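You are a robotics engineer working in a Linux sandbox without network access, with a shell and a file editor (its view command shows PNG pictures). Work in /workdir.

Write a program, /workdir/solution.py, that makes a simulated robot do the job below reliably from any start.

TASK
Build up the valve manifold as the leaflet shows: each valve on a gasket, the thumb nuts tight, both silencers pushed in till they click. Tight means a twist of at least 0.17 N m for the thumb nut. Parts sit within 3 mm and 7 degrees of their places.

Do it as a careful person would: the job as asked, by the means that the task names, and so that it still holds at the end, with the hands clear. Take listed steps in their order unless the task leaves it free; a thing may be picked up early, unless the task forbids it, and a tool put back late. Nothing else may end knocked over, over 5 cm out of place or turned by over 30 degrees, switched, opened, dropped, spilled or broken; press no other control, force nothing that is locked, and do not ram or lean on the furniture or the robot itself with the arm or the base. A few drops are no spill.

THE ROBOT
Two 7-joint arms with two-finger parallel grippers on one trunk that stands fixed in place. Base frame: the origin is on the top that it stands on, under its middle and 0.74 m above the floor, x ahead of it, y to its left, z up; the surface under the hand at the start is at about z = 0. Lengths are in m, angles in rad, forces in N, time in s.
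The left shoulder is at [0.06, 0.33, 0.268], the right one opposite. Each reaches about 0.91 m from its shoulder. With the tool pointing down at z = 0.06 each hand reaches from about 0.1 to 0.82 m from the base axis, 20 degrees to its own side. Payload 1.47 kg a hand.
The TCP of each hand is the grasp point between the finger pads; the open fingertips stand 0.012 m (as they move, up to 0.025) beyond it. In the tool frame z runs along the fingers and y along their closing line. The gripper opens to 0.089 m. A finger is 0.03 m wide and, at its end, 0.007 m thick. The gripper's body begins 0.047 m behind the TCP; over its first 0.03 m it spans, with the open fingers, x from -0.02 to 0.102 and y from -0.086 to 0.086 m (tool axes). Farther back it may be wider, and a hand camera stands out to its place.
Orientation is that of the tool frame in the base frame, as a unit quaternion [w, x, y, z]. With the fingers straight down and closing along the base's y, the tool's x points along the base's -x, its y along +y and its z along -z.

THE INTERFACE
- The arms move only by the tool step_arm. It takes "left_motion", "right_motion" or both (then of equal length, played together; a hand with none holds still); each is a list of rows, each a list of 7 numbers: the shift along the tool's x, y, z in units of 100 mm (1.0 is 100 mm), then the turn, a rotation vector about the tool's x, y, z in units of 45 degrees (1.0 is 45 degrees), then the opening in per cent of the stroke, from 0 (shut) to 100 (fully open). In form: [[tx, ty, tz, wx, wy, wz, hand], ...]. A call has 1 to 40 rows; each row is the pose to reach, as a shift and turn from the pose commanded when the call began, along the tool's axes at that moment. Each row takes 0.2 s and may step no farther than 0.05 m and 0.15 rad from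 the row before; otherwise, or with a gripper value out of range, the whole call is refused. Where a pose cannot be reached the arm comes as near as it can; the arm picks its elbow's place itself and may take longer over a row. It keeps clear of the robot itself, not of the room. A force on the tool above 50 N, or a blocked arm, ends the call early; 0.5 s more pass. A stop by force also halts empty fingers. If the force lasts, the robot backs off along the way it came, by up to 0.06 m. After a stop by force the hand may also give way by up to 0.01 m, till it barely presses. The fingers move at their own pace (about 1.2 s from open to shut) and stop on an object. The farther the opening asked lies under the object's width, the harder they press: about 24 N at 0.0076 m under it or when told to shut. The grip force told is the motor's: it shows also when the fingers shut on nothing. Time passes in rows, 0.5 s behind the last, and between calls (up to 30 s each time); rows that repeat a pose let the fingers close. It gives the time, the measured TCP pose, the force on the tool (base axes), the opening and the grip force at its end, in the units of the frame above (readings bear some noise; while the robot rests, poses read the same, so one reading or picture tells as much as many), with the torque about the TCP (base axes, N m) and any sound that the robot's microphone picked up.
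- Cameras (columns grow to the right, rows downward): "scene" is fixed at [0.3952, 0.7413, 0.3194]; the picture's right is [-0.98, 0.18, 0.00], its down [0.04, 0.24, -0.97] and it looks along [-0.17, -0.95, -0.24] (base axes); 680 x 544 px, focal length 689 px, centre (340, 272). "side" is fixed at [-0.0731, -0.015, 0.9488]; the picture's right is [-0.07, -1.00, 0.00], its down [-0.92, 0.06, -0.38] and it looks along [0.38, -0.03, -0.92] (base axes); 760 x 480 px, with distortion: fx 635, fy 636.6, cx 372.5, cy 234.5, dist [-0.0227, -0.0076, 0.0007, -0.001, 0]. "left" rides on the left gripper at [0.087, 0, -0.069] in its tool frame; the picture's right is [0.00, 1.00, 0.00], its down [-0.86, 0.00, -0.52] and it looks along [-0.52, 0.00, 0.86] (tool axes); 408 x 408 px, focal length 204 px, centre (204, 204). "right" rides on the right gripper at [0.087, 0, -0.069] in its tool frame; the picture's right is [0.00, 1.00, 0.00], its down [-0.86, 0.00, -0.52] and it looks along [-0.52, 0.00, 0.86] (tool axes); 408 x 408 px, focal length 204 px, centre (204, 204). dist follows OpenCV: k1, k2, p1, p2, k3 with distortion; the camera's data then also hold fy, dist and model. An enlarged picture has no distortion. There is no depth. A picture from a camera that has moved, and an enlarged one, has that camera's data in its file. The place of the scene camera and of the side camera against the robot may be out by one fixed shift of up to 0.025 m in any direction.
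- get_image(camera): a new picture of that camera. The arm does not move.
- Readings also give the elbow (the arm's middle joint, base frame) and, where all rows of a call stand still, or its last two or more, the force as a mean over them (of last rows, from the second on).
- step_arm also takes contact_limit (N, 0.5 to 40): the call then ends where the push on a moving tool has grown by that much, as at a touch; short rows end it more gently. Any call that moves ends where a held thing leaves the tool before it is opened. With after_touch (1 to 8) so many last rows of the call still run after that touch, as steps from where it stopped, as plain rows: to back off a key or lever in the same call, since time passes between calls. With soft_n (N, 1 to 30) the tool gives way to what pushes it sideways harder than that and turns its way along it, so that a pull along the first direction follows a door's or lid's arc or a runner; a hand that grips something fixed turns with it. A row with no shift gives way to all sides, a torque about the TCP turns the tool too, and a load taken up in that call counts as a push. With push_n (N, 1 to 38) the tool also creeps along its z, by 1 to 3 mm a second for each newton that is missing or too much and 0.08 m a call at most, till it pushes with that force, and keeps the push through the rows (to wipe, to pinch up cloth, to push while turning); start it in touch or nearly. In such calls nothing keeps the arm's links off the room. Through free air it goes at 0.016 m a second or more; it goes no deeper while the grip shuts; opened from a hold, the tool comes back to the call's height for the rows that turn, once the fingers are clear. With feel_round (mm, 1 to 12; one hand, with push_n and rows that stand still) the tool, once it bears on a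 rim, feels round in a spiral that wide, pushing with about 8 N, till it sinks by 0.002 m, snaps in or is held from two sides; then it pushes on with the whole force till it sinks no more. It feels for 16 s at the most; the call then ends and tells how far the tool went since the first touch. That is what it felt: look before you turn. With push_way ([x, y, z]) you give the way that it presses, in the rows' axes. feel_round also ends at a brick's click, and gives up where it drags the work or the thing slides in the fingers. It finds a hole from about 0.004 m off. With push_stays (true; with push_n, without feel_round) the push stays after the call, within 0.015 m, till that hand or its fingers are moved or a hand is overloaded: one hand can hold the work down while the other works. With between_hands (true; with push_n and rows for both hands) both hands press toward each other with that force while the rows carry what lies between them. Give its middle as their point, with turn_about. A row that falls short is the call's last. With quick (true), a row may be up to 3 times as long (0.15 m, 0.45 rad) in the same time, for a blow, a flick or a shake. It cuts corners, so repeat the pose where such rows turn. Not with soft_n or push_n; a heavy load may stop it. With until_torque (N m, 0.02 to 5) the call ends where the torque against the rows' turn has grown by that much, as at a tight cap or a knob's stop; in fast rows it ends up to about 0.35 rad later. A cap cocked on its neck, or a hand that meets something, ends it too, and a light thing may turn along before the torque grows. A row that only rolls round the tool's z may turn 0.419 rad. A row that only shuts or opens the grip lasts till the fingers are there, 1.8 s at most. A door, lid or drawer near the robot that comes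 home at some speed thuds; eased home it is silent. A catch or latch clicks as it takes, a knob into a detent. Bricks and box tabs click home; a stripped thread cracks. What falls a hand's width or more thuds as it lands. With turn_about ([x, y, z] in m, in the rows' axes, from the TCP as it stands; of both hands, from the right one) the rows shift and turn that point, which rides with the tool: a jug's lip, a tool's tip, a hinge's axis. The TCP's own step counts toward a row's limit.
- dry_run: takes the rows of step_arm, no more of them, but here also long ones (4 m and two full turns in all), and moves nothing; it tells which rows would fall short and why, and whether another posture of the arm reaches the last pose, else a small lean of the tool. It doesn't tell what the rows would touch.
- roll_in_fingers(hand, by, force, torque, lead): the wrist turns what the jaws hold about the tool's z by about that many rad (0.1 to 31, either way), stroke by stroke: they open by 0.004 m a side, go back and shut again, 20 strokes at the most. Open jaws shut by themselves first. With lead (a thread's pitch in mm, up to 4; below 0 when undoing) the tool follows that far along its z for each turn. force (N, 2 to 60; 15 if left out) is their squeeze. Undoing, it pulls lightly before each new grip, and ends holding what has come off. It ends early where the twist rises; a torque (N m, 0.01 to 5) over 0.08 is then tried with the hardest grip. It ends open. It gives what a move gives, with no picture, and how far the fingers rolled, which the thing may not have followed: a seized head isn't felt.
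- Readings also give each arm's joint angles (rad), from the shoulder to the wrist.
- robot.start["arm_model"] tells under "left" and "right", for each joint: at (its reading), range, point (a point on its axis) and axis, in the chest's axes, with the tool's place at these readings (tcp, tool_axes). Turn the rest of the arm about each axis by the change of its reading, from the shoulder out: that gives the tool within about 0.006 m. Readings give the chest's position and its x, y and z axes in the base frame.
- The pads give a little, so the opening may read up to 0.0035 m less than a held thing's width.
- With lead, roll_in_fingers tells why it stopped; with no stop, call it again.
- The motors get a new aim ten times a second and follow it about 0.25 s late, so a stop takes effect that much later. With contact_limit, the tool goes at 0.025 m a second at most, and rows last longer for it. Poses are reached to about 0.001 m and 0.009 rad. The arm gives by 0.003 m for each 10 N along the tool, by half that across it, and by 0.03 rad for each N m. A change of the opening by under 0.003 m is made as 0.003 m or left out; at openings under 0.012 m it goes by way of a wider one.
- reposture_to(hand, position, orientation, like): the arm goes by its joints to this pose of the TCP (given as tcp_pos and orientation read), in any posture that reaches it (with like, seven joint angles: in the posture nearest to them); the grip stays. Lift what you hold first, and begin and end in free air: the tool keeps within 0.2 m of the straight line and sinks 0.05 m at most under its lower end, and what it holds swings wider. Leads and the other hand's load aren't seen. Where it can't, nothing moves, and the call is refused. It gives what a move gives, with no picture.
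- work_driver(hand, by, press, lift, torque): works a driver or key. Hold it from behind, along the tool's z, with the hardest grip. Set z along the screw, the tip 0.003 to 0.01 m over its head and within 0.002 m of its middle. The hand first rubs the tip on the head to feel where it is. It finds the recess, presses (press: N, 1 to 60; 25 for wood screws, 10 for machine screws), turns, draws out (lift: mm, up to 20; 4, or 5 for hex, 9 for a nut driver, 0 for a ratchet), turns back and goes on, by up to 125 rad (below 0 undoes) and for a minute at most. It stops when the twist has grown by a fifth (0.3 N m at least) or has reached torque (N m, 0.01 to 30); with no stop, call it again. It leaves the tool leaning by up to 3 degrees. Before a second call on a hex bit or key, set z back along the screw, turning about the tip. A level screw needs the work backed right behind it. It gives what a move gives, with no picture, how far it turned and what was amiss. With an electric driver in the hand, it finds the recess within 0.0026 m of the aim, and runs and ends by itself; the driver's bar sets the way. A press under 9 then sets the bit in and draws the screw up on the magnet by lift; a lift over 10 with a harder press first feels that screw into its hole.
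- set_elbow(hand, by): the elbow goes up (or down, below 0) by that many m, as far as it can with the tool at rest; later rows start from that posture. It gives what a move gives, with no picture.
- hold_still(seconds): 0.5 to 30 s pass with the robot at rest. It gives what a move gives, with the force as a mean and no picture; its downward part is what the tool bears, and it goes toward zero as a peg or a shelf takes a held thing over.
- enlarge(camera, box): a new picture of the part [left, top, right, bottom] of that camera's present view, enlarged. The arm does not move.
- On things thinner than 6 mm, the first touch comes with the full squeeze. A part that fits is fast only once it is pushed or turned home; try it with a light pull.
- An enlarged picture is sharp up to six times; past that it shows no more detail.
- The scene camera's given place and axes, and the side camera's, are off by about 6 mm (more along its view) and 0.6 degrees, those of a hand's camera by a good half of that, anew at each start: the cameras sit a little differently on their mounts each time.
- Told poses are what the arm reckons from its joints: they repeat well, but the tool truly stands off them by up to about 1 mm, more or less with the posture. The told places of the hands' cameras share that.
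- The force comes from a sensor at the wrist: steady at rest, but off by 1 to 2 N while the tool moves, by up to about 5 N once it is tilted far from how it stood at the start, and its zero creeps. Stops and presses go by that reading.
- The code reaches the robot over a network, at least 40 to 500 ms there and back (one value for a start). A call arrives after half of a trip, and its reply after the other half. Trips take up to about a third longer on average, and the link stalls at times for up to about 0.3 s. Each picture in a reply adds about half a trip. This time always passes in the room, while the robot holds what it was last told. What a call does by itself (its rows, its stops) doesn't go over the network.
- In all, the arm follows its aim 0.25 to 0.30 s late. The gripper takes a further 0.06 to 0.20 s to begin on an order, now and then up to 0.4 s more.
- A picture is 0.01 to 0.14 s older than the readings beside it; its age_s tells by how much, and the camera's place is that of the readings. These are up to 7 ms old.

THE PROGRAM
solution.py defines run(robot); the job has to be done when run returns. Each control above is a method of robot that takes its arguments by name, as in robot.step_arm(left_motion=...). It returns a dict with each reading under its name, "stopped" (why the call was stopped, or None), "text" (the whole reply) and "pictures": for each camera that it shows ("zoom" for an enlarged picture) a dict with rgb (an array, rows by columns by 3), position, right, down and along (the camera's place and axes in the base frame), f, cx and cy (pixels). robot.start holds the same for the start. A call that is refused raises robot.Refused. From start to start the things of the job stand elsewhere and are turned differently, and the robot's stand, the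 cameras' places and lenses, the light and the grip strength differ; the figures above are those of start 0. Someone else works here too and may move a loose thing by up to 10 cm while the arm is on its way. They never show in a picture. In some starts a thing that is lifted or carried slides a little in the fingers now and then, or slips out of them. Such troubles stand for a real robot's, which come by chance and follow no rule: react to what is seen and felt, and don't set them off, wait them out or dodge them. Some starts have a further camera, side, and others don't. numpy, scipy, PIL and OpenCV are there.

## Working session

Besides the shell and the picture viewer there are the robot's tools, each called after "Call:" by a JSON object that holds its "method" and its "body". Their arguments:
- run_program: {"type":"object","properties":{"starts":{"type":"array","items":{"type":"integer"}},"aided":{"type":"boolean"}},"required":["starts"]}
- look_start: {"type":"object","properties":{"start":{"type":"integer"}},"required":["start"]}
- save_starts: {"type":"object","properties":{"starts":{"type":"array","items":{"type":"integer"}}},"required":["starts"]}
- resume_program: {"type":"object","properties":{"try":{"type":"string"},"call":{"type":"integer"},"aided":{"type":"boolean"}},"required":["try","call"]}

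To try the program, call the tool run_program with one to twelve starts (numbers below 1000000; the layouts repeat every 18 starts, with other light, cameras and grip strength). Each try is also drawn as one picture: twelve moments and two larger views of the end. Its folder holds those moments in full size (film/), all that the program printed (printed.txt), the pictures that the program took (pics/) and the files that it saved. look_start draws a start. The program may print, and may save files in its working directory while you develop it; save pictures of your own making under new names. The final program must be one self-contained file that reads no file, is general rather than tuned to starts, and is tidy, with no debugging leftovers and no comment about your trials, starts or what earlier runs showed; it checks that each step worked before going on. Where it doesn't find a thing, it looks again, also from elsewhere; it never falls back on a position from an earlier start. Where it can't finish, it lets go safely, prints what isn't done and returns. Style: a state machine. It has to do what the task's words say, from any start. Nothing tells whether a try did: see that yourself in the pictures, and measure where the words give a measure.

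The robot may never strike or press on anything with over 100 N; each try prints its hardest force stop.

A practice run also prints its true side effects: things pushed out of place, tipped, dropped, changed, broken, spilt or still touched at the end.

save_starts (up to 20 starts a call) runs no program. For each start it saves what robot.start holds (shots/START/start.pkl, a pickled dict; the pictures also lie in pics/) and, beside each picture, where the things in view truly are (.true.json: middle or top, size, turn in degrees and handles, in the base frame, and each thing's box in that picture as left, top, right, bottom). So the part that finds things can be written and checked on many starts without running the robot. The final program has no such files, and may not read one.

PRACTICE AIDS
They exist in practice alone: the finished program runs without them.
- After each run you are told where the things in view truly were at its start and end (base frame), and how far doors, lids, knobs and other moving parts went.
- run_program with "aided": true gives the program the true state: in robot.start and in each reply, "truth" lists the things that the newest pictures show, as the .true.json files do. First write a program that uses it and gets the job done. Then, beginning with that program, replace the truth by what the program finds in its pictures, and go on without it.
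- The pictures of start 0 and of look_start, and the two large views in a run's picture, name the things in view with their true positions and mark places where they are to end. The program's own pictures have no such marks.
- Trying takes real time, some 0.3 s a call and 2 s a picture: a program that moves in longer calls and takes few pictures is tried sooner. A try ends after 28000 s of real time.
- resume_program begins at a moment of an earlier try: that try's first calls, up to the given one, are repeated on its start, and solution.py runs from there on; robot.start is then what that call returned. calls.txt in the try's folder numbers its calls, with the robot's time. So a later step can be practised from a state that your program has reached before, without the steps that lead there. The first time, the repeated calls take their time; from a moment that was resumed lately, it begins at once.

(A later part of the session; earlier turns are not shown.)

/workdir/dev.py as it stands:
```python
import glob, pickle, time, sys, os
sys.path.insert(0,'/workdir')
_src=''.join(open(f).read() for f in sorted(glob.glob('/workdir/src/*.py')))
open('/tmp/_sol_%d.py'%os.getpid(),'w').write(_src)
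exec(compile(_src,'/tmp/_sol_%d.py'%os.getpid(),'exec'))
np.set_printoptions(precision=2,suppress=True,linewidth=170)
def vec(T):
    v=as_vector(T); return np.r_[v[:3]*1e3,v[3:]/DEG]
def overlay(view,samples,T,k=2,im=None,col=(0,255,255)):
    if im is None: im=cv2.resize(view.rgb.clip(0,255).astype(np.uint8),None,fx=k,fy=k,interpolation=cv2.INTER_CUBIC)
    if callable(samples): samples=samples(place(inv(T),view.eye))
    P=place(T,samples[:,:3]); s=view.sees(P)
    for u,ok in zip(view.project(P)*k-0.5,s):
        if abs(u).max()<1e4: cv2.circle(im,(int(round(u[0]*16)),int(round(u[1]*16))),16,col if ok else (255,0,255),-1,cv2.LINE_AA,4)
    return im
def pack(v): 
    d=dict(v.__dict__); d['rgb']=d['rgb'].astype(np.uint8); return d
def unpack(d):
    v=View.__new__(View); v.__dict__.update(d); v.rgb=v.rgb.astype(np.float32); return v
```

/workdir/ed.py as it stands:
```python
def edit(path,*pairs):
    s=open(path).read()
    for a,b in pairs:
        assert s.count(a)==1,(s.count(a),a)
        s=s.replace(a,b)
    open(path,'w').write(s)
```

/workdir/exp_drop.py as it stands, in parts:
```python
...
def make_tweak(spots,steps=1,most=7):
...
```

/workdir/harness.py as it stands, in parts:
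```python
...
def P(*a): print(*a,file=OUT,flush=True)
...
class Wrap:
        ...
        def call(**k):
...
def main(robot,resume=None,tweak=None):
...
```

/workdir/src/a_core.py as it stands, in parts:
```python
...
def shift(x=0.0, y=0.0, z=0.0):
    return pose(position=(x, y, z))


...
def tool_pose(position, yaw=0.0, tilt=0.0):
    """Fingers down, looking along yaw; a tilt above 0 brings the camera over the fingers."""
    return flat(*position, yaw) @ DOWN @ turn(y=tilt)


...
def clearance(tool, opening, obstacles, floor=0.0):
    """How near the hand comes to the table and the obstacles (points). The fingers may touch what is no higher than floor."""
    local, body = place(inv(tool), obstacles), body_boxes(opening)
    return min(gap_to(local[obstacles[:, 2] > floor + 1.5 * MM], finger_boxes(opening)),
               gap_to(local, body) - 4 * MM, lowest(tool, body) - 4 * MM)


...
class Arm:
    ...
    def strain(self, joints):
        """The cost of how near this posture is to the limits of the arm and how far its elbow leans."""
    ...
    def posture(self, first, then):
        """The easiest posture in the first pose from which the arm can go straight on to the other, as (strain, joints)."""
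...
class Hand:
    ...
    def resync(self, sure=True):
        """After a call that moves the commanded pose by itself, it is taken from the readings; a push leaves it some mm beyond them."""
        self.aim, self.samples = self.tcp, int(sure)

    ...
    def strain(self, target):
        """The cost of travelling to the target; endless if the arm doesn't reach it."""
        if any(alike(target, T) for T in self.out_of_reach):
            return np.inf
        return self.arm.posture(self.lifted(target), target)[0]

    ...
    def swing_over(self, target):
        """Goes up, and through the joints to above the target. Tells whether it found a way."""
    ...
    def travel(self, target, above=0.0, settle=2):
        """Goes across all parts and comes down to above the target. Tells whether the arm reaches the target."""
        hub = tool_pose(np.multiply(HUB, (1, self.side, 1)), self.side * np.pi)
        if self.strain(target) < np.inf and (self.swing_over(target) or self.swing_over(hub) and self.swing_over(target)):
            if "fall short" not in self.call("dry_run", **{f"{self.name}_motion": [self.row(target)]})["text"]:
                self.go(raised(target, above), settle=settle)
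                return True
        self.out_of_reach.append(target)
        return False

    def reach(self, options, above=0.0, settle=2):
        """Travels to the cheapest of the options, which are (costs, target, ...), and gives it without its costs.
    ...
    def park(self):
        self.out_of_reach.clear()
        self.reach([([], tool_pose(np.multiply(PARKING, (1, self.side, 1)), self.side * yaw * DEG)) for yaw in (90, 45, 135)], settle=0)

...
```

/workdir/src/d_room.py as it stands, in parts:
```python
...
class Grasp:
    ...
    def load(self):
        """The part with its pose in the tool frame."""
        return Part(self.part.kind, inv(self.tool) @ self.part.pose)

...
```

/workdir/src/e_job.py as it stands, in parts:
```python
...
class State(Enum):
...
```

Call:
{"method": "resume_program", "body": {"try": "047_start149", "call": 899}}

```text
start 149: the program ran to its end; ended at 1613 s after 48 calls; force stops 0; side effects: none; picture: runs/050_start149/film.png
truly, at the start (base frame, m): valve gasket middle [0.258, 0.322, 0.019], turned -91.0 degrees; solenoid valve middle [0.355, 0.212, 0.019], turned -91.0 degrees; valve gasket middle [0.257, 0.268, 0.019], turned -91.0 degrees; solenoid valve middle [0.357, 0.32, 0.019], turned -91.0 degrees; valve gasket middle [0.256, 0.214, 0.019], turned -91.0 degrees; solenoid valve middle [0.356, 0.266, 0.019], turned -91.0 degrees; thumb nut middle [0.255, -0.2, 0.013], turned 93.0 degrees; thumb nut middle [0.258, -0.254, 0.013], turned 93.0 degrees; thumb nut middle [0.335, -0.301, 0.013], turned -5.0 degrees; silencer middle [0.294, -0.284, 0.013], turned 120.0 degrees; silencer middle [0.316, -0.195, 0.013], turned 51.0 degrees; leaflet middle [0.545, 0.026, 0.133], turned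 -92.0 degrees; grey valve tray middle [0.312, 0.267, 0.009], turned -91.0 degrees; valve manifold middle [0.303, 0.01, 0.038], turned -90.0 degrees; yellow parts tray middle [0.293, -0.252, 0.011], turned -87.0 degrees
truly, at the end (base frame, m): valve gasket middle [0.303, -0.039, 0.034], turned -90.0 degrees; solenoid valve middle [0.313, 0.06, 0.05], turned -90.0 degrees; solenoid valve middle [0.314, 0.01, 0.05], turned -90.0 degrees; valve gasket middle [0.303, 0.06, 0.034], turned -90.0 degrees; solenoid valve middle [0.314, -0.041, 0.05], turned -90.0 degrees; thumb nut middle [0.303, 0.06, 0.072], turned 93.0 degrees; thumb nut middle [0.303, 0.01, 0.072], turned 109.0 degrees; thumb nut middle [0.303, -0.04, 0.072], turned -79.0 degrees; silencer middle [0.303, 0.114, 0.044], turned -178.0 degrees; silencer middle [0.303, -0.094, 0.044], turned 4.0 degrees; blue t-shirt middle [0.302, -0.519, 0.04], its own corners (two of the hem, then the upper outer ends) [[0.346, -0.578, 0.006], [0.298, -0.542, 0.005], [0.309, -0.42, 0.005], [0.385, -0.558, 0.005]], the middle of its top edge [0.295, -0.494, 0.061], 17% lying open; orange t-shirt middle [0.302, 0.541, 0.04], its own corners (two of the hem, then the upper outer ends) [[0.346, 0.482, 0.006], [0.298, 0.518, 0.005], [0.309, 0.64, 0.005], [0.385, 0.502, 0.005]], the middle of its top edge [0.295, 0.566, 0.061], 17% lying open; shirt basket middle [0.3, -0.515, 0.025], turned -90.0 degrees; shirt basket middle [0.3, 0.545, 0.025], turned -90.0 degrees; grey valve tray middle [0.312, 0.267, 0.009], turned -91.0 degrees; yellow parts tray middle [0.293, -0.252, 0.011], turned -87.0 degrees
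The manifold is built.
```

```bash
cd /workdir && cut -c1-200 $(ls -d runs/0* | tail -1)/o.txt | head -90
```

```text
CARRY #899 0s cpu 1 silencer in the right exhaust
== TEST (0.125, -0.13, -95, 0.06, 0.08) t=1
   fit follow_load v0 share 0.99 moved [-0.98  0.15 -0.35  0.14 -1.25  0.  ] at [ 293.85 -310.24   43.08] up [ 1.    0.   -0.04]
   REFUSED reposture_to it found no way there; nothing moved
   REFUSED reposture_to it found no way there; nothing moved
   REFUSED reposture_to it found no way there; nothing moved
   REFUSED reposture_to it found no way there; nothing moved
   SKIPPED
   yaw 180 tilt 0 [ 0.67 -0.4  -0.    2.52 -0.    1.03  0.67]
CARRY #908 1564s cpu 1 silencer in the right exhaust
   fit follow_load v1 share 1.00 moved [-0.39  0.01  0.64  0.04 -0.12  0.  ] at [ 339.68 -119.88  149.53] up [0.61 0.   0.79]
   yaw 170 tilt -37 [ 0.52  0.24 -0.03  2.21  0.4   1.26  0.42]
LOWER #913 1569s cpu 1 silencer in the right exhaust
   fit follow_load v2 share 0.97 moved [ 0.43 -0.03  0.51 -0.11  1.43  0.  ] at [302.01 -94.14  42.13] up [-0.03 -0.    1.  ]
   #916 1574s {'contact_limit': 5} 11 | row 11: TOUCH | [324.1 -97.6  66.1] F [-2.9, 0.3, 2.0] T [-0.08, -0.37, -0.01] w 0.0157 26.0 q7 0.405
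CHECK #918 1577s cpu 1 silencer in the right exhaust
   fit follow_manifold v3 share 0.53 moved [-0.28 -0.75 -0.    0.    0.   -0.33] at [302.33   9.16  33.65] up [ 0. -0.  1.]
   fit check v4 share 0.95 moved [-0.21  0.03  1.76 -0.5  -0.62 -0.  ] at [302.5  -94.07  20.95] up [ 0.01 -0.01  1.  ]
PRESS_HOME #924 1583s cpu 2 silencer in the right exhaust
   #929 1597s {'contact_limit': 26} 20 | row 18: TOUCH | [303.3 -93.2  93.6] F [0.1, 0.1, 1.5] T [0.04, -0.06, -0.01] w 0.0 20.2 q7 -0.803 heard=snap
CHECK #930 1598s cpu 2 silencer in the right exhaust
   fit follow_manifold v5 share 0.50 moved [-0.27 -0.69 -0.    0.    0.   -0.32] at [302.34   9.22  33.65] up [ 0. -0.  1.]
   fit check v6 share 0.89 moved [-0.12  0.01 -0.01 -0.15 -0.59 -0.  ] at [302.59 -94.08  19.18] up [ 0.01 -0.    1.  ]
NEXT_STEP #936 1604s cpu 3 
FINISH #936 1604s cpu 3 
PRINT The manifold is built.
END 1613.3 40.75477457046509
```

```bash
cd /workdir && cat > solution.py <<'E'
exec(open('/workdir/harness.py').read())
def tweak(job,w):
    h=job.right
    h.reach([([],tool_pose((0.3,-0.2,0.2),0))])
    for pos,yaw,tilt in [((0.135,-0.13,0.03),-5,53),((0.135,-0.13,0.13),-5,53),((0.115,-0.13,0.13),175,53),((0.16,-0.13,0.13),0,53),((0.2,-0.13,0.13),0,53),((0.125,-0.13,0.13),-90,0),((0.125,-0.13,0.03),-90,0),((0.125,-0.13,0.13),180,0),((0.12,-0.225,0.03),0,45),((0.12,-0.225,0.13),0,45)]:
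        T=tool_pose(pos,yaw*DEG,tilt*DEG); s,q=h.arm.posture(T,T)
        P(pos,yaw,tilt,'strain',round(s,1),q)
        P('    ',w.r.dry_run(right_motion=[h.row(T)])['text'][:600])
    return State.DONE
def run(robot): main(robot,resume=('047_start149',899),tweak=tweak)
E
```

```text
(no output)
```

Call:
{"method": "resume_program", "body": {"try": "047_start149", "call": 899}}

```text
start 149: the program ran to its end; ended at 1568 s after 18 calls; force stops 0; side effects: vm silencer is still touched; picture: runs/051_start149/film.png
truly, at the start (base frame, m): valve gasket middle [0.258, 0.322, 0.019], turned -91.0 degrees; solenoid valve middle [0.355, 0.212, 0.019], turned -91.0 degrees; valve gasket middle [0.257, 0.268, 0.019], turned -91.0 degrees; solenoid valve middle [0.357, 0.32, 0.019], turned -91.0 degrees; valve gasket middle [0.256, 0.214, 0.019], turned -91.0 degrees; solenoid valve middle [0.356, 0.266, 0.019], turned -91.0 degrees; thumb nut middle [0.255, -0.2, 0.013], turned 93.0 degrees; thumb nut middle [0.258, -0.254, 0.013], turned 93.0 degrees; thumb nut middle [0.335, -0.301, 0.013], turned -5.0 degrees; silencer middle [0.294, -0.284, 0.013], turned 120.0 degrees; silencer middle [0.316, -0.195, 0.013], turned 51.0 degrees; leaflet middle [0.545, 0.026, 0.133], turned -92.0 degrees; grey valve tray middle [0.312, 0.267, 0.009], turned -91.0 degrees; valve manifold middle [0.303, 0.01, 0.038], turned -90.0 degrees; yellow parts tray middle [0.293, -0.252, 0.011], turned -87.0 degrees
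truly, at the end (base frame, m): valve gasket middle [0.303, -0.039, 0.034], turned -90.0 degrees; solenoid valve middle [0.313, 0.06, 0.05], turned -90.0 degrees; valve gasket middle [0.303, 0.009, 0.034], turned -90.0 degrees; solenoid valve middle [0.314, 0.01, 0.05], turned -90.0 degrees; valve gasket middle [0.303, 0.06, 0.034], turned -90.0 degrees; solenoid valve middle [0.314, -0.041, 0.05], turned -90.0 degrees; thumb nut middle [0.303, 0.06, 0.072], turned 93.0 degrees; thumb nut middle [0.303, 0.01, 0.072], turned 109.0 degrees; thumb nut middle [0.303, -0.04, 0.072], turned -79.0 degrees; silencer middle [0.303, 0.114, 0.044], turned -178.0 degrees; silencer middle [0.305, -0.2, 0.171], turned -163.0 degrees; yellow parts tray middle [0.293, -0.252, 0.011], turned -87.0 degrees; orange t-shirt middle [0.302, 0.541, 0.04], its own corners (two of the hem, then the upper outer ends) [[0.346, 0.482, 0.006], [0.298, 0.518, 0.005], [0.309, 0.64, 0.005], [0.385, 0.502, 0.005]], the middle of its top edge [0.295, 0.566, 0.061], 17% lying open; valve manifold middle [0.303, 0.01, 0.038], turned -90.0 degrees; shirt basket middle [0.3, 0.545, 0.025], turned -90.0 degrees; grey valve tray middle [0.312, 0.267, 0.009], turned -91.0 degrees
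```

```bash
cd /workdir && cut -c1-700 $(ls -d runs/0* | tail -1)/o.txt | head -90
```

```text
   REFUSED reposture_to it found no way there; nothing moved
(0.135, -0.13, 0.03) -5 53 strain 1.0 [ 0.65  0.21  0.    2.65  0.63  1.15 -2.93]
     every row is in reach
(0.135, -0.13, 0.13) -5 53 strain 0.5 [ 0.61 -0.14  0.    2.65  0.54  1.45 -2.75]
     every row is in reach
(0.115, -0.13, 0.13) 175 53 strain 0.5 [ 2.11 -0.39  0.    2.89 -0.72  1.37  2.62]
     right hand would fall short: row 1 (row 1: joint 1, 7 at its end (1 is at the shoulder); short by 0.027 m and 0.401 rad; another posture of the arm reaches the last pose)
(0.16, -0.13, 0.13) 0 53 strain 0.5 [ 0.6  -0.04  0.    2.54  0.47  1.49 -2.79]
     every row is in reach
(0.2, -0.13, 0.13) 0 53 strain 0.5 [ 0.54  0.06  0.    2.42  0.42  1.52 -2.82]
     every row is in reach
(0.125, -0.13, 0.13) -90 0 strain inf None
     every row is in reach
(0.125, -0.13, 0.03) -90 0 strain inf None
     every row is in reach
(0.125, -0.13, 0.13) 180 0 strain inf None
     every row is in reach
(0.12, -0.225, 0.03) 0 45 strain 1.7 [ 0.48 -0.07  0.    2.92  0.38  1.05 -2.99]
     every row is in reach
(0.12, -0.225, 0.13) 0 45 strain 0.5 [ 0.43 -0.49  0.    2.87  0.3   1.5  -2.85]
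     every row is in reach
END 1565.4 12.873807668685913
```

```bash
cd /workdir && cat > solution.py <<'E'
exec(open('/workdir/harness.py').read())
def tweak(job,w):
    h=job.right
    def rep(h,T,like=True):
        s,q=h.arm.posture(T,T); qx,qy,qz,qw=Rotation.from_matrix(T[:3,:3]).as_quat()
        k=dict(like=list(q)) if like and q is not None else {}
        try: r=h.call('reposture_to',hand=h.name,position=list(T[:3,3]),orientation=[qw,qx,qy,qz],**k); h.resync(); return 'ok'
        except Trouble as e: return 'no'
    h.reach([([],tool_pose((0.3,-0.15,0.2),0))])
    for yaw,tilt in((0,53),(-30,53),(30,53),(0,30),(-60,0),(180,0)):
        row=[]
        for y in(-0.05,-0.13,-0.22):
            for x in(0.22,0.18,0.15,0.12):
                T=tool_pose((x,y,0.14),yaw*DEG,tilt*DEG)
                if h.arm.posture(T,T)[1] is None: row.append('--'); continue
                row.append(rep(h,T))
            row.append('|'); rep(h,tool_pose((0.28,-0.15,0.18),yaw*DEG,tilt*DEG))
        P(yaw,tilt,*row)
    return State.DONE
def run(robot): main(robot,resume=('047_start149',899),tweak=tweak)
E
```

```text
(no output)
```

Call:
{"method": "resume_program", "body": {"try": "047_start149", "call": 899}}

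```text
start 149: the program ran to its end; ended at 1677 s after 88 calls; force stops 0; side effects: vm silencer is still touched; picture: runs/052_start149/film.png
truly, at the start (base frame, m): valve gasket middle [0.258, 0.322, 0.019], turned -91.0 degrees; solenoid valve middle [0.355, 0.212, 0.019], turned -91.0 degrees; valve gasket middle [0.257, 0.268, 0.019], turned -91.0 degrees; solenoid valve middle [0.357, 0.32, 0.019], turned -91.0 degrees; valve gasket middle [0.256, 0.214, 0.019], turned -91.0 degrees; solenoid valve middle [0.356, 0.266, 0.019], turned -91.0 degrees; thumb nut middle [0.255, -0.2, 0.013], turned 93.0 degrees; thumb nut middle [0.258, -0.254, 0.013], turned 93.0 degrees; thumb nut middle [0.335, -0.301, 0.013], turned -5.0 degrees; silencer middle [0.294, -0.284, 0.013], turned 120.0 degrees; silencer middle [0.316, -0.195, 0.013], turned 51.0 degrees; leaflet middle [0.545, 0.026, 0.133], turned -92.0 degrees; grey valve tray middle [0.312, 0.267, 0.009], turned -91.0 degrees; valve manifold middle [0.303, 0.01, 0.038], turned -90.0 degrees; yellow parts tray middle [0.293, -0.252, 0.011], turned -87.0 degrees
truly, at the end (base frame, m): valve gasket middle [0.303, -0.039, 0.034], turned -90.0 degrees; solenoid valve middle [0.313, 0.06, 0.05], turned -90.0 degrees; valve gasket middle [0.303, 0.009, 0.034], turned -90.0 degrees; solenoid valve middle [0.314, 0.01, 0.05], turned -90.0 degrees; valve gasket middle [0.303, 0.06, 0.034], turned -90.0 degrees; solenoid valve middle [0.314, -0.041, 0.05], turned -90.0 degrees; thumb nut middle [0.303, 0.06, 0.072], turned 93.0 degrees; thumb nut middle [0.303, 0.01, 0.072], turned 109.0 degrees; thumb nut middle [0.303, -0.04, 0.072], turned -79.0 degrees; silencer middle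 [0.303, 0.114, 0.044], turned -178.0 degrees; silencer middle [0.275, -0.15, 0.149], turned 15.0 degrees; yellow parts tray middle [0.293, -0.252, 0.011], turned -87.0 degrees; valve manifold middle [0.303, 0.01, 0.038], turned -90.0 degrees; orange t-shirt middle [0.302, 0.541, 0.04], its own corners (two of the hem, then the upper outer ends) [[0.346, 0.482, 0.006], [0.298, 0.518, 0.005], [0.309, 0.64, 0.005], [0.385, 0.502, 0.005]], the middle of its top edge [0.295, 0.566, 0.061], 17% lying open; shirt basket middle [0.3, 0.545, 0.025], turned -90.0 degrees; grey valve tray middle [0.312, 0.267, 0.009], turned -91.0 degrees
```

```bash
cd /workdir && grep -v REFUSED $(ls -d runs/0* | tail -1)/o.txt | cut -c1-200 | head -40
```

```text
0 53 ok ok ok ok | ok ok ok ok | ok ok ok ok |
-30 53 ok ok ok ok | ok ok ok ok | ok ok ok ok |
30 53 ok ok ok ok | ok ok ok ok | no no no no |
0 30 ok ok ok ok | ok ok ok ok | ok ok ok ok |
-60 0 ok ok ok ok | ok ok -- -- | ok -- -- -- |
180 0 ok ok ok ok | ok ok -- -- | ok -- -- -- |
END 1676.7 93.51084089279175
```

```bash
cd /workdir && python3 - <<'E'
from ed import edit
edit('src/a_core.py',
('''        if self.strain(target) < np.inf and (self.swing_over(target) or self.swing_over(hub) and self.swing_over(target)):
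''','''        detours = [], [hub], [shift(*(hub - target)[:3, 3] / 2) @ target]  # a long swing may need more room than there is at the target
        if self.strain(target) < np.inf and any(all(map(self.swing_over, [*stops, target])) for stops in detours):
'''))
E
cat > solution.py <<'E'
exec(open('/workdir/exp_drop.py').read())
def run(robot): main(robot,resume=('047_start149',899),tweak=make_tweak([(0.12,-0.13,-95,0.06,0.08)]))
E
```

```text
(no output)
```

Call:
{"method": "resume_program", "body": {"try": "047_start149", "call": 899}}

```text
start 149: the program ran to its end; ended at 2347 s after 541 calls; force stops 0; side effects: none; picture: runs/053_start149/film.png
truly, at the start (base frame, m): valve gasket middle [0.258, 0.322, 0.019], turned -91.0 degrees; solenoid valve middle [0.355, 0.212, 0.019], turned -91.0 degrees; valve gasket middle [0.257, 0.268, 0.019], turned -91.0 degrees; solenoid valve middle [0.357, 0.32, 0.019], turned -91.0 degrees; valve gasket middle [0.256, 0.214, 0.019], turned -91.0 degrees; solenoid valve middle [0.356, 0.266, 0.019], turned -91.0 degrees; thumb nut middle [0.255, -0.2, 0.013], turned 93.0 degrees; thumb nut middle [0.258, -0.254, 0.013], turned 93.0 degrees; thumb nut middle [0.335, -0.301, 0.013], turned -5.0 degrees; silencer middle [0.294, -0.284, 0.013], turned 120.0 degrees; silencer middle [0.316, -0.195, 0.013], turned 51.0 degrees; leaflet middle [0.545, 0.026, 0.133], turned -92.0 degrees; grey valve tray middle [0.312, 0.267, 0.009], turned -91.0 degrees; valve manifold middle [0.303, 0.01, 0.038], turned -90.0 degrees; yellow parts tray middle [0.293, -0.252, 0.011], turned -87.0 degrees
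truly, at the end (base frame, m): valve gasket middle [0.303, -0.039, 0.034], turned -90.0 degrees; solenoid valve middle [0.313, 0.06, 0.05], turned -90.0 degrees; solenoid valve middle [0.314, 0.01, 0.05], turned -90.0 degrees; valve gasket middle [0.303, 0.06, 0.034], turned -90.0 degrees; solenoid valve middle [0.314, -0.041, 0.05], turned -90.0 degrees; thumb nut middle [0.303, 0.06, 0.072], turned 93.0 degrees; thumb nut middle [0.303, 0.01, 0.072], turned 109.0 degrees; thumb nut middle [0.303, -0.04, 0.072], turned -79.0 degrees; silencer middle [0.303, 0.114, 0.044], turned -178.0 degrees; silencer middle [0.102, -0.218, 0.008], turned 80.0 degrees; blue t-shirt middle [0.302, -0.519, 0.04], its own corners (two of the hem, then the upper outer ends) [[0.346, -0.578, 0.006], [0.298, -0.542, 0.005], [0.309, -0.42, 0.005], [0.385, -0.558, 0.005]], the middle of its top edge [0.295, -0.494, 0.061], 17% lying open; orange t-shirt middle [0.302, 0.541, 0.04], its own corners (two of the hem, then the upper outer ends) [[0.346, 0.482, 0.006], [0.298, 0.518, 0.005], [0.309, 0.64, 0.005], [0.385, 0.502, 0.005]], the middle of its top edge [0.295, 0.566, 0.061], 17% lying open; shirt basket middle [0.3, -0.515, 0.025], turned -90.0 degrees; shirt basket middle [0.3, 0.545, 0.025], turned -90.0 degrees; grey valve tray middle [0.312, 0.267, 0.009], turned -91.0 degrees; yellow parts tray middle [0.293, -0.252, 0.011], turned -87.0 degrees
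FIND: the left hand fell short of its pose
RECOVER: the left hand fell short of its pose
RECOVER: the left hand fell short of its pose
RECOVER: the left hand fell short of its pose
RECOVER: the left hand fell short of its pose
RECOVER: the left hand fell short of its pose
RECOVER: the left hand fell short of its pose
FINISH: the left hand fell short of its pose
Not done: silencer in the right exhaust
```

```bash
cd /workdir && cut -c1-200 $(ls -d runs/0* | tail -1)/o.txt | head -90
```

```text
CARRY #899 0s cpu 0 silencer in the right exhaust
== TEST (0.12, -0.13, -95, 0.06, 0.08) t=1
   fit follow_load v0 share 0.99 moved [-0.98  0.15 -0.35  0.14 -1.25  0.  ] at [ 293.85 -310.24   43.08] up [ 1.    0.   -0.04]
   REFUSED reposture_to it found no way there; nothing moved
   REFUSED reposture_to it found no way there; nothing moved
   LEFT AT [ 120.4  -130.17    9.17] axis [ 1.   -0.09  0.  ] by right
   yaw -5 tilt 53 [ 0.57  0.01  0.01  2.71  0.53  1.28 -2.87]
CHECK #917 1581s cpu 1 silencer in the right exhaust
   fit check v2 share 0.00 moved [-0.12 -0.05 10.75 -0.   -0.24 -0.  ] at [302.59 -94.14  29.94] up [ 0. -0.  1.]
FIND #923 1585s cpu 2 silencer in the right exhaust
   stock v3 strewn=False 3.8s sil[315,-55,92]0.80 sil[263,-1,37]0.76 thu-X[302,-49,93]0.73 sil[261,-35,33]0.69 thu[348,-8,18]0.63 thu-X[301,4,91]0.62 grey yellow
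   stock v3 strewn=True 8.1s sil[263,-2,47]0.87 sil[320,-42,94]0.85 sil[317,-2,101]0.75 sil[259,-18,15]0.75 grey yellow
   fit study v5 share 0.63 moved [ 23.77  21.86 -22.11  42.55   4.06 -95.29] at [332.73 -56.08  35.5 ] up [-0.41  0.01  0.91]
   study -> False
   fit study v7 share 0.65 moved [ -34.22   -8.63   67.62 -120.57   -6.04 -116.29] at [260.06  45.1   25.23] up [-0.93 -0.01 -0.36]
   study -> False
   fit study v9 share 0.51 moved [-20.68  -0.7    1.99   1.22  45.45   2.13] at [259.26 -51.02  25.63] up [-0.89  0.01 -0.45]
   study -> False
   fit study v11 share 0.59 moved [  -4.05   -7.7    95.86 -170.1   -36.14   -0.57] at [331.79  22.41  41.32] up [-0.36 -0.03  0.93]
   study -> False
   stock v12 strewn=False 2.7s sil[280,-122,14]0.68 sil[348,-99,13]0.67 sil[317,-118,13]0.61 grey yellow
   stock v12 strewn=True 6.3s sil[269,-128,29]0.84 sil[304,-128,30]0.77 sil[340,-130,34]0.73 sil[346,-106,22]0.66 grey yellow
   stock v13 strewn=False 3.9s thu-X[302,-40,88]0.86 sil[322,-45,94]0.79 sil[261,-6,14]0.76 sil[259,31,12]0.70 thu-X[303,6,90]0.67 grey yellow
   stock v13 strewn=True 9.2s sil[322,3,88]0.86 sil[321,-46,86]0.85 sil-X[315,55,66]0.81 sil[261,-5,14]0.78 sil[260,32,19]0.67 grey yellow
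   stock v14 strewn=False 2.8s sil[109,-218,14]0.79 sil[290,-114,12]0.71 thu[256,-53,38]0.69 sil[260,-58,13]0.64 thu[263,-29,37]0.62 grey yellow
   REFUSED reposture_to it found no way there; nothing moved
   REFUSED reposture_to it found no way there; nothing moved
     dry: l short: row 1 (row 1: the arm would meet the robot's body; short by 0.063 m and 0.0 rad; no clear posture reaches the last pose f
   fit study v16 share 0.88 moved [ 4.65 -0.98 -2.43  0.07  1.39 -0.01] at [  76.74 -212.98    9.5 ] up [-1.   -0.   -0.02]
   study -> True
PICK #1014 1783s cpu 64 silencer in the right exhaust
SHOVE #1014 1783s cpu 66 silencer in the right exhaust
CHANGE_HANDS #1014 1783s cpu 71 silencer in the right exhaust
FIND #1018 1798s cpu 71 silencer in the right exhaust
   REFUSED reposture_to it found no way there; nothing moved
   REFUSED reposture_to it found no way there; nothing moved
   REFUSED reposture_to it found no way there; nothing moved
   REFUSED reposture_to it found no way there; nothing moved
   REFUSED reposture_to it found no way there; nothing moved
   REFUSED reposture_to it found no way there; nothing moved
   REFUSED reposture_to it found no way there; nothing moved
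   REFUSED reposture_to it found no way there; nothing moved
   REFUSED reposture_to it found no way there; nothing moved
   REFUSED reposture_to it found no way there; nothing moved
   REFUSED reposture_to it found no way there; nothing moved
   REFUSED reposture_to it found no way there; nothing moved
   REFUSED reposture_to it found no way there; nothing moved
   REFUSED reposture_to it found no way there; nothing moved
   REFUSED reposture_to it found no way there; nothing moved
   REFUSED reposture_to it found no way there; nothing moved
   REFUSED reposture_to it found no way there; nothing moved
   REFUSED reposture_to it found no way there; nothing moved
   REFUSED reposture_to it found no way there; nothing moved
   REFUSED reposture_to it found no way there; nothing moved
   REFUSED reposture_to it found no way there; nothing moved
   REFUSED reposture_to it found no way there; nothing moved
   REFUSED reposture_to it found no way there; nothing moved
   REFUSED reposture_to it found no way there; nothing moved
   REFUSED reposture_to it found no way there; nothing moved
   REFUSED reposture_to it found no way there; nothing moved
   REFUSED reposture_to it found no way there; nothing moved
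   REFUSED reposture_to it found no way there; nothing moved
   REFUSED reposture_to it found no way there; nothing moved
   REFUSED reposture_to it found no way there; nothing moved
   REFUSED reposture_to it found no way there; nothing moved
   REFUSED reposture_to it found no way there; nothing moved
   REFUSED reposture_to it found no way there; nothing moved
   REFUSED reposture_to it found no way there; nothing moved
   REFUSED reposture_to it found no way there; nothing moved
   REFUSED reposture_to it found no way there; nothing moved
   REFUSED reposture_to it found no way there; nothing moved
   REFUSED reposture_to it found no way there; nothing moved
   REFUSED reposture_to it found no way there; nothing moved
   REFUSED reposture_to it found no way there; nothing moved
   REFUSED reposture_to it found no way there; nothing moved
   REFUSED reposture_to it found no way there; nothing moved
   REFUSED reposture_to it found no way there; nothing moved
   fit study v18 share 0.99 moved [ 0.9  -1.16  0.7   0.32  0.34  0.  ] at [  77.2  -214.25    8.59] up [-1.   -0.   -0.02]
   study -> True
PICK #1137 1992s cpu 76 silencer in the right exhaust
   REFUSED reposture_to it found no way there; nothing moved
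   REFUSED reposture_to it found no way there; nothing moved
   REFUSED reposture_to it found no way there; nothing moved
   REFUSED reposture_to it found no way there; nothing moved
   REFUSED reposture_to it found no way there; nothing moved
   REFUSED reposture_to it found no way there; nothing moved
   REFUSED reposture_to it found no way there; nothing moved
   REFUSED reposture_to it found no way there; nothing moved
   REFUSED reposture_to it found no way there; nothing moved
   REFUSED reposture_to it found no way there; nothing moved
```

```bash
cd /workdir && cat > show.sh <<'E'
#!/bin/bash
# the newest run's log, in short
grep -v -e "stock v" -e "  yaw " $(ls -d /workdir/runs/0* | tail -1)/o.txt | sed 's/ silencer in the right exhaust//; s/ cpu [0-9]*//; s/ F \[.*\] T \[[^]]*\]//; s/moved \[[^]]*\] //; s/REFUSED reposture_to it found no way there; nothing moved/REFUSED/' | cut -c1-${1:-170} | uniq -c | sed 's/^ *1 //; s/^ *\([0-9]*\)  *REFUSED/   \1 x REFUSED/'
E
chmod +x show.sh; ./show.sh | sed -n 25,80p
```

```text
   43 x REFUSED
   fit study v18 share 0.99 at [  77.2  -214.25    8.59] up [-1.   -0.   -0.02]
   study -> True
PICK #1137 1992s
   11 x REFUSED
SHOVE #1164 2053s
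   23 x REFUSED
CHANGE_HANDS #1219 2158s
FIND #1223 2164s
   fit study v20 share 0.88 at [  76.69 -212.72    9.84] up [-1.   -0.   -0.01]
   study -> True
PICK #1237 2188s
     dry: l short: row 1 (row 1: the arm would meet the robot's body; short by 0.074 m and 0.0 rad; no clear posture reaches the last pose f
SHOVE #1244 2208s
CHANGE_HANDS #1244 2208s
FIND #1248 2219s
   24 x REFUSED
   #1310 2321s {} 5 | None | [ 135.8 -167.   112.3] w 0.0888 0.0 q7 -2.232 left hand out of reach, approached as far as the arm can=row 1 (row 1: the arm would meet the o
PRINT FIND: the left hand fell short of its pose
RECOVER #1310 2321s
   #1313 2324s {} 2 | None | [ 135.8 -167.   112.3] w 0.0888 0.1 q7 -2.232 left hand out of reach, approached as far as the arm can=row 1 (row 1: the arm would meet the o
PRINT RECOVER: the left hand fell short of its pose
RECOVER #1313 2324s
   #1316 2327s {} 2 | None | [ 135.8 -167.   112.2] w 0.0888 0.0 q7 -2.232 left hand out of reach, approached as far as the arm can=row 1 (row 1: the arm would meet the o
PRINT RECOVER: the left hand fell short of its pose
RECOVER #1316 2327s
   #1319 2330s {} 2 | None | [ 135.8 -167.   112.3] w 0.0888 0.1 q7 -2.232 left hand out of reach, approached as far as the arm can=row 1 (row 1: the arm would meet the o
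PRINT RECOVER: the left hand fell short of its pose
RECOVER #1319 2330s
   #1322 2333s {} 2 | None | [ 135.8 -167.   112.3] w 0.0888 0.0 q7 -2.232 left hand out of reach, approached as far as the arm can=row 1 (row 1: the arm would meet the o
PRINT RECOVER: the left hand fell short of its pose
RECOVER #1322 2333s
   #1325 2336s {} 2 | None | [ 135.8 -167.   112.2] w 0.0888 0.0 q7 -2.232 left hand out of reach, approached as far as the arm can=row 1 (row 1: the arm would meet the o
PRINT RECOVER: the left hand fell short of its pose
RECOVER #1325 2336s
   #1328 2339s {} 2 | None | [ 135.8 -167.   112.2] w 0.0888 0.1 q7 -2.232 left hand out of reach, approached as far as the arm can=row 1 (row 1: the arm would meet the o
PRINT RECOVER: the left hand fell short of its pose
FINISH #1328 2339s
   #1331 2342s {} 2 | None | [ 135.8 -167.   112.3] w 0.0888 0.1 q7 -2.232 left hand out of reach, approached as far as the arm can=row 1 (row 1: the arm would meet the o
PRINT FINISH: the left hand fell short of its pose
PRINT Not done:
END 2346.8 473.66631603240967
```

View /workdir/runs/053_start149/film.png

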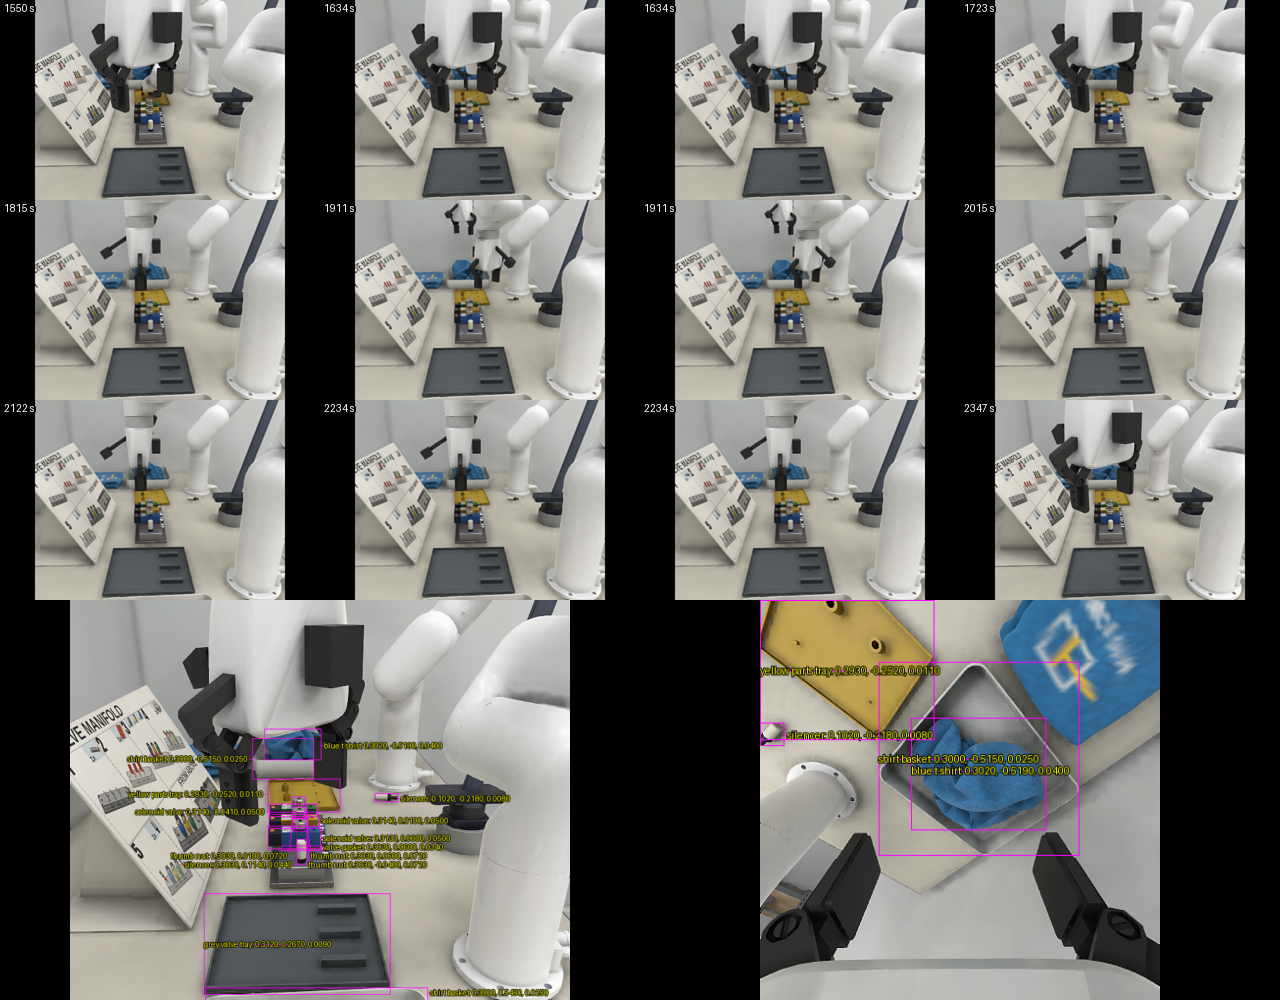

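```bash
cd /workdir && grep -h "would meet the o" runs/053_start149/o.txt | head -1 | cut -c150-600; cat > solution.py <<'E'
exec(open('/workdir/harness.py').read())
def tweak(job,w):
    res=[]
    def probe(h,pts):
        for p in pts:
            P(h.name,p)
            for tilt in(-24,0,30,55):
                row=[]
                for yaw in range(-180,180,30):
                    T=tool_pose((*p,0.008),yaw*DEG,tilt*DEG)@shift(z=-0.022)
                    t=w.r.dry_run(**{h.name+'_motion':[h.row(T)]})['text']
                    c='Y' if 'fall short' not in t else 'y' if 'another posture' in t else 'B' if "robot's body" in t else 'O' if 'other arm' in t else '.'
                    mine=h.strain(T)<np.inf; cl=clearance(T,0.025,ROBOT_POINTS)>0
                    row.append(c+('s' if mine else '-')+('c' if cl else '-')); res.append((h.name,p,yaw,tilt,t))
                P(f'  {tilt:4d}',*row)
    pts=[(0.107,-0.218),(0.16,-0.3)]
    h=job.right; h.reach([([],tool_pose((0.3,-0.2,0.2),0,30*DEG))]); probe(h,pts)
    h.park(); P(h.joints)
    h=job.left; h.reach([([],tool_pose((0.25,-0.08,0.2),np.pi))]); probe(h,pts)
    pickle.dump(res,open('res.pkl','wb'))
    return State.DONE
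def run(robot): main(robot,resume=('047_start149',899),tweak=tweak)
E
```

```text
d as far as the arm can=row 1 (row 1: the arm would meet the other arm; short by 0.029 m and 0.0 rad)
```

Call:
{"method": "resume_program", "body": {"try": "047_start149", "call": 899}}

```text
start 149: the program crashed; ended at 1558 s after 4 calls; force stops 0; side effects: none; picture: runs/054_start149/film.png
truly, at the start (base frame, m): valve gasket middle [0.258, 0.322, 0.019], turned -91.0 degrees; solenoid valve middle [0.355, 0.212, 0.019], turned -91.0 degrees; valve gasket middle [0.257, 0.268, 0.019], turned -91.0 degrees; solenoid valve middle [0.357, 0.32, 0.019], turned -91.0 degrees; valve gasket middle [0.256, 0.214, 0.019], turned -91.0 degrees; solenoid valve middle [0.356, 0.266, 0.019], turned -91.0 degrees; thumb nut middle [0.255, -0.2, 0.013], turned 93.0 degrees; thumb nut middle [0.258, -0.254, 0.013], turned 93.0 degrees; thumb nut middle [0.335, -0.301, 0.013], turned -5.0 degrees; silencer middle [0.294, -0.284, 0.013], turned 120.0 degrees; silencer middle [0.316, -0.195, 0.013], turned 51.0 degrees; leaflet middle [0.545, 0.026, 0.133], turned -92.0 degrees; grey valve tray middle [0.312, 0.267, 0.009], turned -91.0 degrees; valve manifold middle [0.303, 0.01, 0.038], turned -90.0 degrees; yellow parts tray middle [0.293, -0.252, 0.011], turned -87.0 degrees
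truly, at the end (base frame, m): valve gasket middle [0.303, -0.039, 0.034], turned -90.0 degrees; solenoid valve middle [0.313, 0.06, 0.05], turned -90.0 degrees; valve gasket middle [0.303, 0.009, 0.034], turned -90.0 degrees; solenoid valve middle [0.314, 0.01, 0.05], turned -90.0 degrees; valve gasket middle [0.303, 0.06, 0.034], turned -90.0 degrees; solenoid valve middle [0.314, -0.041, 0.05], turned -90.0 degrees; thumb nut middle [0.303, 0.06, 0.072], turned 93.0 degrees; thumb nut middle [0.303, 0.01, 0.072], turned 109.0 degrees; thumb nut middle [0.303, -0.04, 0.072], turned -79.0 degrees; silencer middle [0.303, 0.114, 0.044], turned -178.0 degrees; silencer middle [0.222, -0.148, 0.013], turned 123.0 degrees; yellow parts tray middle [0.293, -0.252, 0.011], turned -87.0 degrees; valve manifold middle [0.303, 0.01, 0.038], turned -90.0 degrees; orange t-shirt middle [0.302, 0.541, 0.04], its own corners (two of the hem, then the upper outer ends) [[0.346, 0.482, 0.006], [0.298, 0.518, 0.005], [0.309, 0.64, 0.005], [0.385, 0.502, 0.005]], the middle of its top edge [0.295, 0.566, 0.061], 17% lying open; shirt basket middle [0.3, 0.545, 0.025], turned -90.0 degrees; leaflet middle [0.545, 0.026, 0.133], turned -92.0 degrees
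Traceback (most recent call last):
  File "solution.py", line 22, in run
    def run(robot): main(robot,resume=('047_start149',899),tweak=tweak)
                    ~~~~^^^^^^^^^^^^^^^^^^^^^^^^^^^^^^^^^^^^^^^^^^^^^^^
  File "<string>", line 110, in main
  File "solution.py", line 17, in tweak
    h=job.right; h.reach([([],tool_pose((0.3,-0.2,0.2),0,30*DEG))]); probe(h,pts)
                 ~~~~~~~^^^^^^^^^^^^^^^^^^^^^^^^^^^^^^^^^^^^^^^^^^^
  File "/tmp/_sol_11166.py", line 432, in reach
    elif self.travel(option[0], above, settle):
         ~~~~~~~~~~~^^^^^^^^^^^^^^^^^^^^^^^^^^
  File "/tmp/_sol_11166.py", line 414, in travel
    if self.strain(target) < np.inf and any(all(map(self.swing_over, [*stops, target])) for stops in detours):
                                        ~~~^^^^^^^^^^^^^^^^^^^^^^^^^^^^^^^^^^^^^^^^^^^^^^^^^^^^^^^^^^^^^^^^^^
  File "/tmp/_sol_11166.py", line 414, in <genexpr>
    if self.strain(target) < np.inf and any(all(map(self.swing_over, [*stops, target])) for stops in detours):
                                            ~~~^^^^^^^^^^^^^^^^^^^^^^^^^^^^^^^^^^^^^^^^
  File "/tmp/_sol_11166.py", line 407, in swing_over
    raise Trouble(f"the {self.name} hand was stopped: {reply['stopped']}")
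dev.Trouble: the right hand was stopped: stopped (right hand): the held thing left the tool; the commanded pose is now the measured one
```

```bash
cd /workdir && ./show.sh; python3 - <<'E'
import pickle,glob,re,collections
r=pickle.load(open(sorted(glob.glob('/workdir/runs/0*'))[-1]+'/res.pkl','rb'))
c=collections.Counter(re.sub(r'[\d.]+','#',t[-1]) for t in r)
for k,v in c.most_common(12): print(v,k[30:330])
E
```

```text
    x REFUSED
   #902 REPOSTURE [ 0.66 -0.4   0.    2.52  0.    1.03  0.66] [0.682, -0.517, 0.01, 2.693, -0.108, 0.897, 0.965] [0.3165, -0.138, 0.1776] stopped (right hand): the held tTraceback (most recent call last):
  File "<stdin>", line 2, in <module>
FileNotFoundError: [Errno 2] No such file or directory: '/workdir/runs/054_start149/res.pkl'
```

```bash
cd /workdir && sed -i 's/^    res=\[\]/    res=[]; job.free_hand(); job.right.grip(0.025); job.left.grip(0.025)/' solution.py
```

```text
(no output)
```

Call:
{"method": "resume_program", "body": {"try": "047_start149", "call": 899}}

```text
start 149: the program ran to its end; ended at 1637 s after 214 calls; force stops 0; side effects: none; picture: runs/055_start149/film.png
truly, at the start (base frame, m): valve gasket middle [0.258, 0.322, 0.019], turned -91.0 degrees; solenoid valve middle [0.355, 0.212, 0.019], turned -91.0 degrees; valve gasket middle [0.257, 0.268, 0.019], turned -91.0 degrees; solenoid valve middle [0.357, 0.32, 0.019], turned -91.0 degrees; valve gasket middle [0.256, 0.214, 0.019], turned -91.0 degrees; solenoid valve middle [0.356, 0.266, 0.019], turned -91.0 degrees; thumb nut middle [0.255, -0.2, 0.013], turned 93.0 degrees; thumb nut middle [0.258, -0.254, 0.013], turned 93.0 degrees; thumb nut middle [0.335, -0.301, 0.013], turned -5.0 degrees; silencer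 middle [0.294, -0.284, 0.013], turned 120.0 degrees; silencer middle [0.316, -0.195, 0.013], turned 51.0 degrees; leaflet middle [0.545, 0.026, 0.133], turned -92.0 degrees; grey valve tray middle [0.312, 0.267, 0.009], turned -91.0 degrees; valve manifold middle [0.303, 0.01, 0.038], turned -90.0 degrees; yellow parts tray middle [0.293, -0.252, 0.011], turned -87.0 degrees
truly, at the end (base frame, m): valve gasket middle [0.303, -0.039, 0.034], turned -90.0 degrees; solenoid valve middle [0.313, 0.06, 0.05], turned -90.0 degrees; solenoid valve middle [0.314, 0.01, 0.05], turned -90.0 degrees; valve gasket middle [0.303, 0.06, 0.034], turned -90.0 degrees; solenoid valve middle [0.314, -0.041, 0.05], turned -90.0 degrees; thumb nut middle [0.303, 0.06, 0.072], turned 93.0 degrees; thumb nut middle [0.303, 0.01, 0.072], turned 109.0 degrees; thumb nut middle [0.303, -0.04, 0.072], turned -79.0 degrees; silencer middle [0.303, 0.114, 0.044], turned -178.0 degrees; silencer middle [0.289, -0.285, 0.013], turned 10.0 degrees; valve manifold middle [0.303, 0.01, 0.038], turned -90.0 degrees; blue t-shirt middle [0.302, -0.519, 0.04], its own corners (two of the hem, then the upper outer ends) [[0.346, -0.578, 0.006], [0.298, -0.542, 0.005], [0.309, -0.42, 0.005], [0.385, -0.558, 0.005]], the middle of its top edge [0.295, -0.494, 0.061], 17% lying open; yellow parts tray middle [0.293, -0.252, 0.011], turned -87.0 degrees; shirt basket middle [0.3, -0.515, 0.025], turned -90.0 degrees; leaflet middle [0.545, 0.026, 0.133], turned -92.0 degrees; folded blue t-shirt middle [0.553, -0.483, 0.031], turned -89.0 degrees
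```

```bash
cd /workdir && ./show.sh; python3 - <<'E'
import pickle,glob,re,collections
r=pickle.load(open(sorted(glob.glob('/workdir/runs/0*'))[-1]+'/res.pkl','rb'))
c=collections.Counter(re.sub(r'[\d.]+','#',t[-1]) for t in r)
for k,v in c.most_common(12): print(v,k[30:330])
E
```

```text
   #905 1560s {'contact_limit': 5} 10 | row 10: TOUCH | [ 286.  -263.4   33.9] w 0.0157 25.8 q7 2.915
right (0.107, -0.218)
   -24 Y-- Y-c Ysc Y-- Y-- y-- .-- .-- B-- B-- .-- .--
     0 .-- y-- y-- y-- y-- .-- .-- .-- B-- B-- .-- .--
    30 .-- .-- .-- .-- .-- B-- Y-- Ys- Y-- Ys- Y-- Y--
    55 .-- .-- .-- B-- B-- Bs- Ysc Y-c Y-c Y-- .-- ysc
right (0.16, -0.3)
   -24 Y-c Y-c Y-- B-- .-- .-- .-- B-- .-- .-- .-- y--
     0 .-- .-- .-- .-- .-- .-- .-- B-- B-- .-- .-- .--
    30 .-- .-- .-- B-- B-- Y-- B-- Bs- B-- B-- B-- B--
    55 .-- .-- B-- B-- Y-- Y-c Y-c Y-c Y-c Y-- B-- B--
[-0.39 -0.68 -0.01  2.48 -0.01  1.35 -1.19]
left (0.107, -0.218)
   -24 Ys- Ysc Ysc Ys- ys- ys- Bs- Os- Os- Os- Os- Bs-
     0 Os- Os- Os- Os- Os- Os- Os- Os- Os- Os- Os- Os-
    30 Os- Os- Os- Os- Os- Os- Ys- Ys- Ys- Ys- Ys- Ys-
    55 Os- Os- O-- O-- O-- .s- Ysc Ysc Ysc Ys- Bs- Ysc
left (0.16, -0.3)
   -24 Ysc Ysc Ys- Bs- Os- Os- Os- Os- O-- O-- B-- Ys-
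     0 Os- Os- Os- Os- Os- Os- Bs- Os- Os- Os- Os- Os-
    30 Os- Os- O-- O-- .-- .-- Bs- Bs- Bs- Bs- Os- Os-
    55 Os- O-- O-- O-- .-- .-c Ysc Ysc Ysc Ys- Bs- Os-
END 1613.3 68.68754982948303
48 
36 w # (row #: the arm would meet the other arm; short by # m and # rad; no clear posture reaches the last pose from here)
20 ow # (row #: joint #, # at its end (# is at the shoulder); short by # m and # rad; no clear posture reaches the last pose from here)
17 ow # (row #: the arm would meet the robot's body; short by # m and # rad; no clear posture reaches the last pose from here)
14 w # (row #: the arm would meet the other arm; short by # m and # rad; no clear posture reaches the last pose from here; it does with the tool turned by [-#, #, #] rad about the base axes)
7 ow # (row #: joint #, # at its end (# is at the shoulder); short by # m and # rad; another posture of the arm reaches the last pose)
6 ow # (row #: joint #, # at its end (# is at the shoulder); short by # m and # rad; no clear posture reaches the last pose from here; it does with the tool turned by [-#, #, #] rad about the base axes)
6 ow # (row #: the arm would meet the robot's body; short by # m and # rad; no clear posture reaches the last pose from here; it does with the tool turned by [-#, #, #] rad about the base axes)
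5 w # (row #: the arm would meet the robot's body; short by # m and # rad; no clear posture reaches the last pose from here)
4 ow # (row #: joint #, # at its end (# is at the shoulder); short by # m and # rad; no clear posture reaches the last pose from here; it does with the tool turned by [-#, #, -#] rad about the base axes)
4 ow # (row #: joint #, # at its end (# is at the shoulder); short by # m and # rad; no clear posture reaches the last pose from here; it does with the tool turned by [-#, -#, #] rad about the base axes)
3 ow # (row #: joint # at its end (# is at the shoulder); short by # m and # rad; no clear posture reaches the last pose from here)
```

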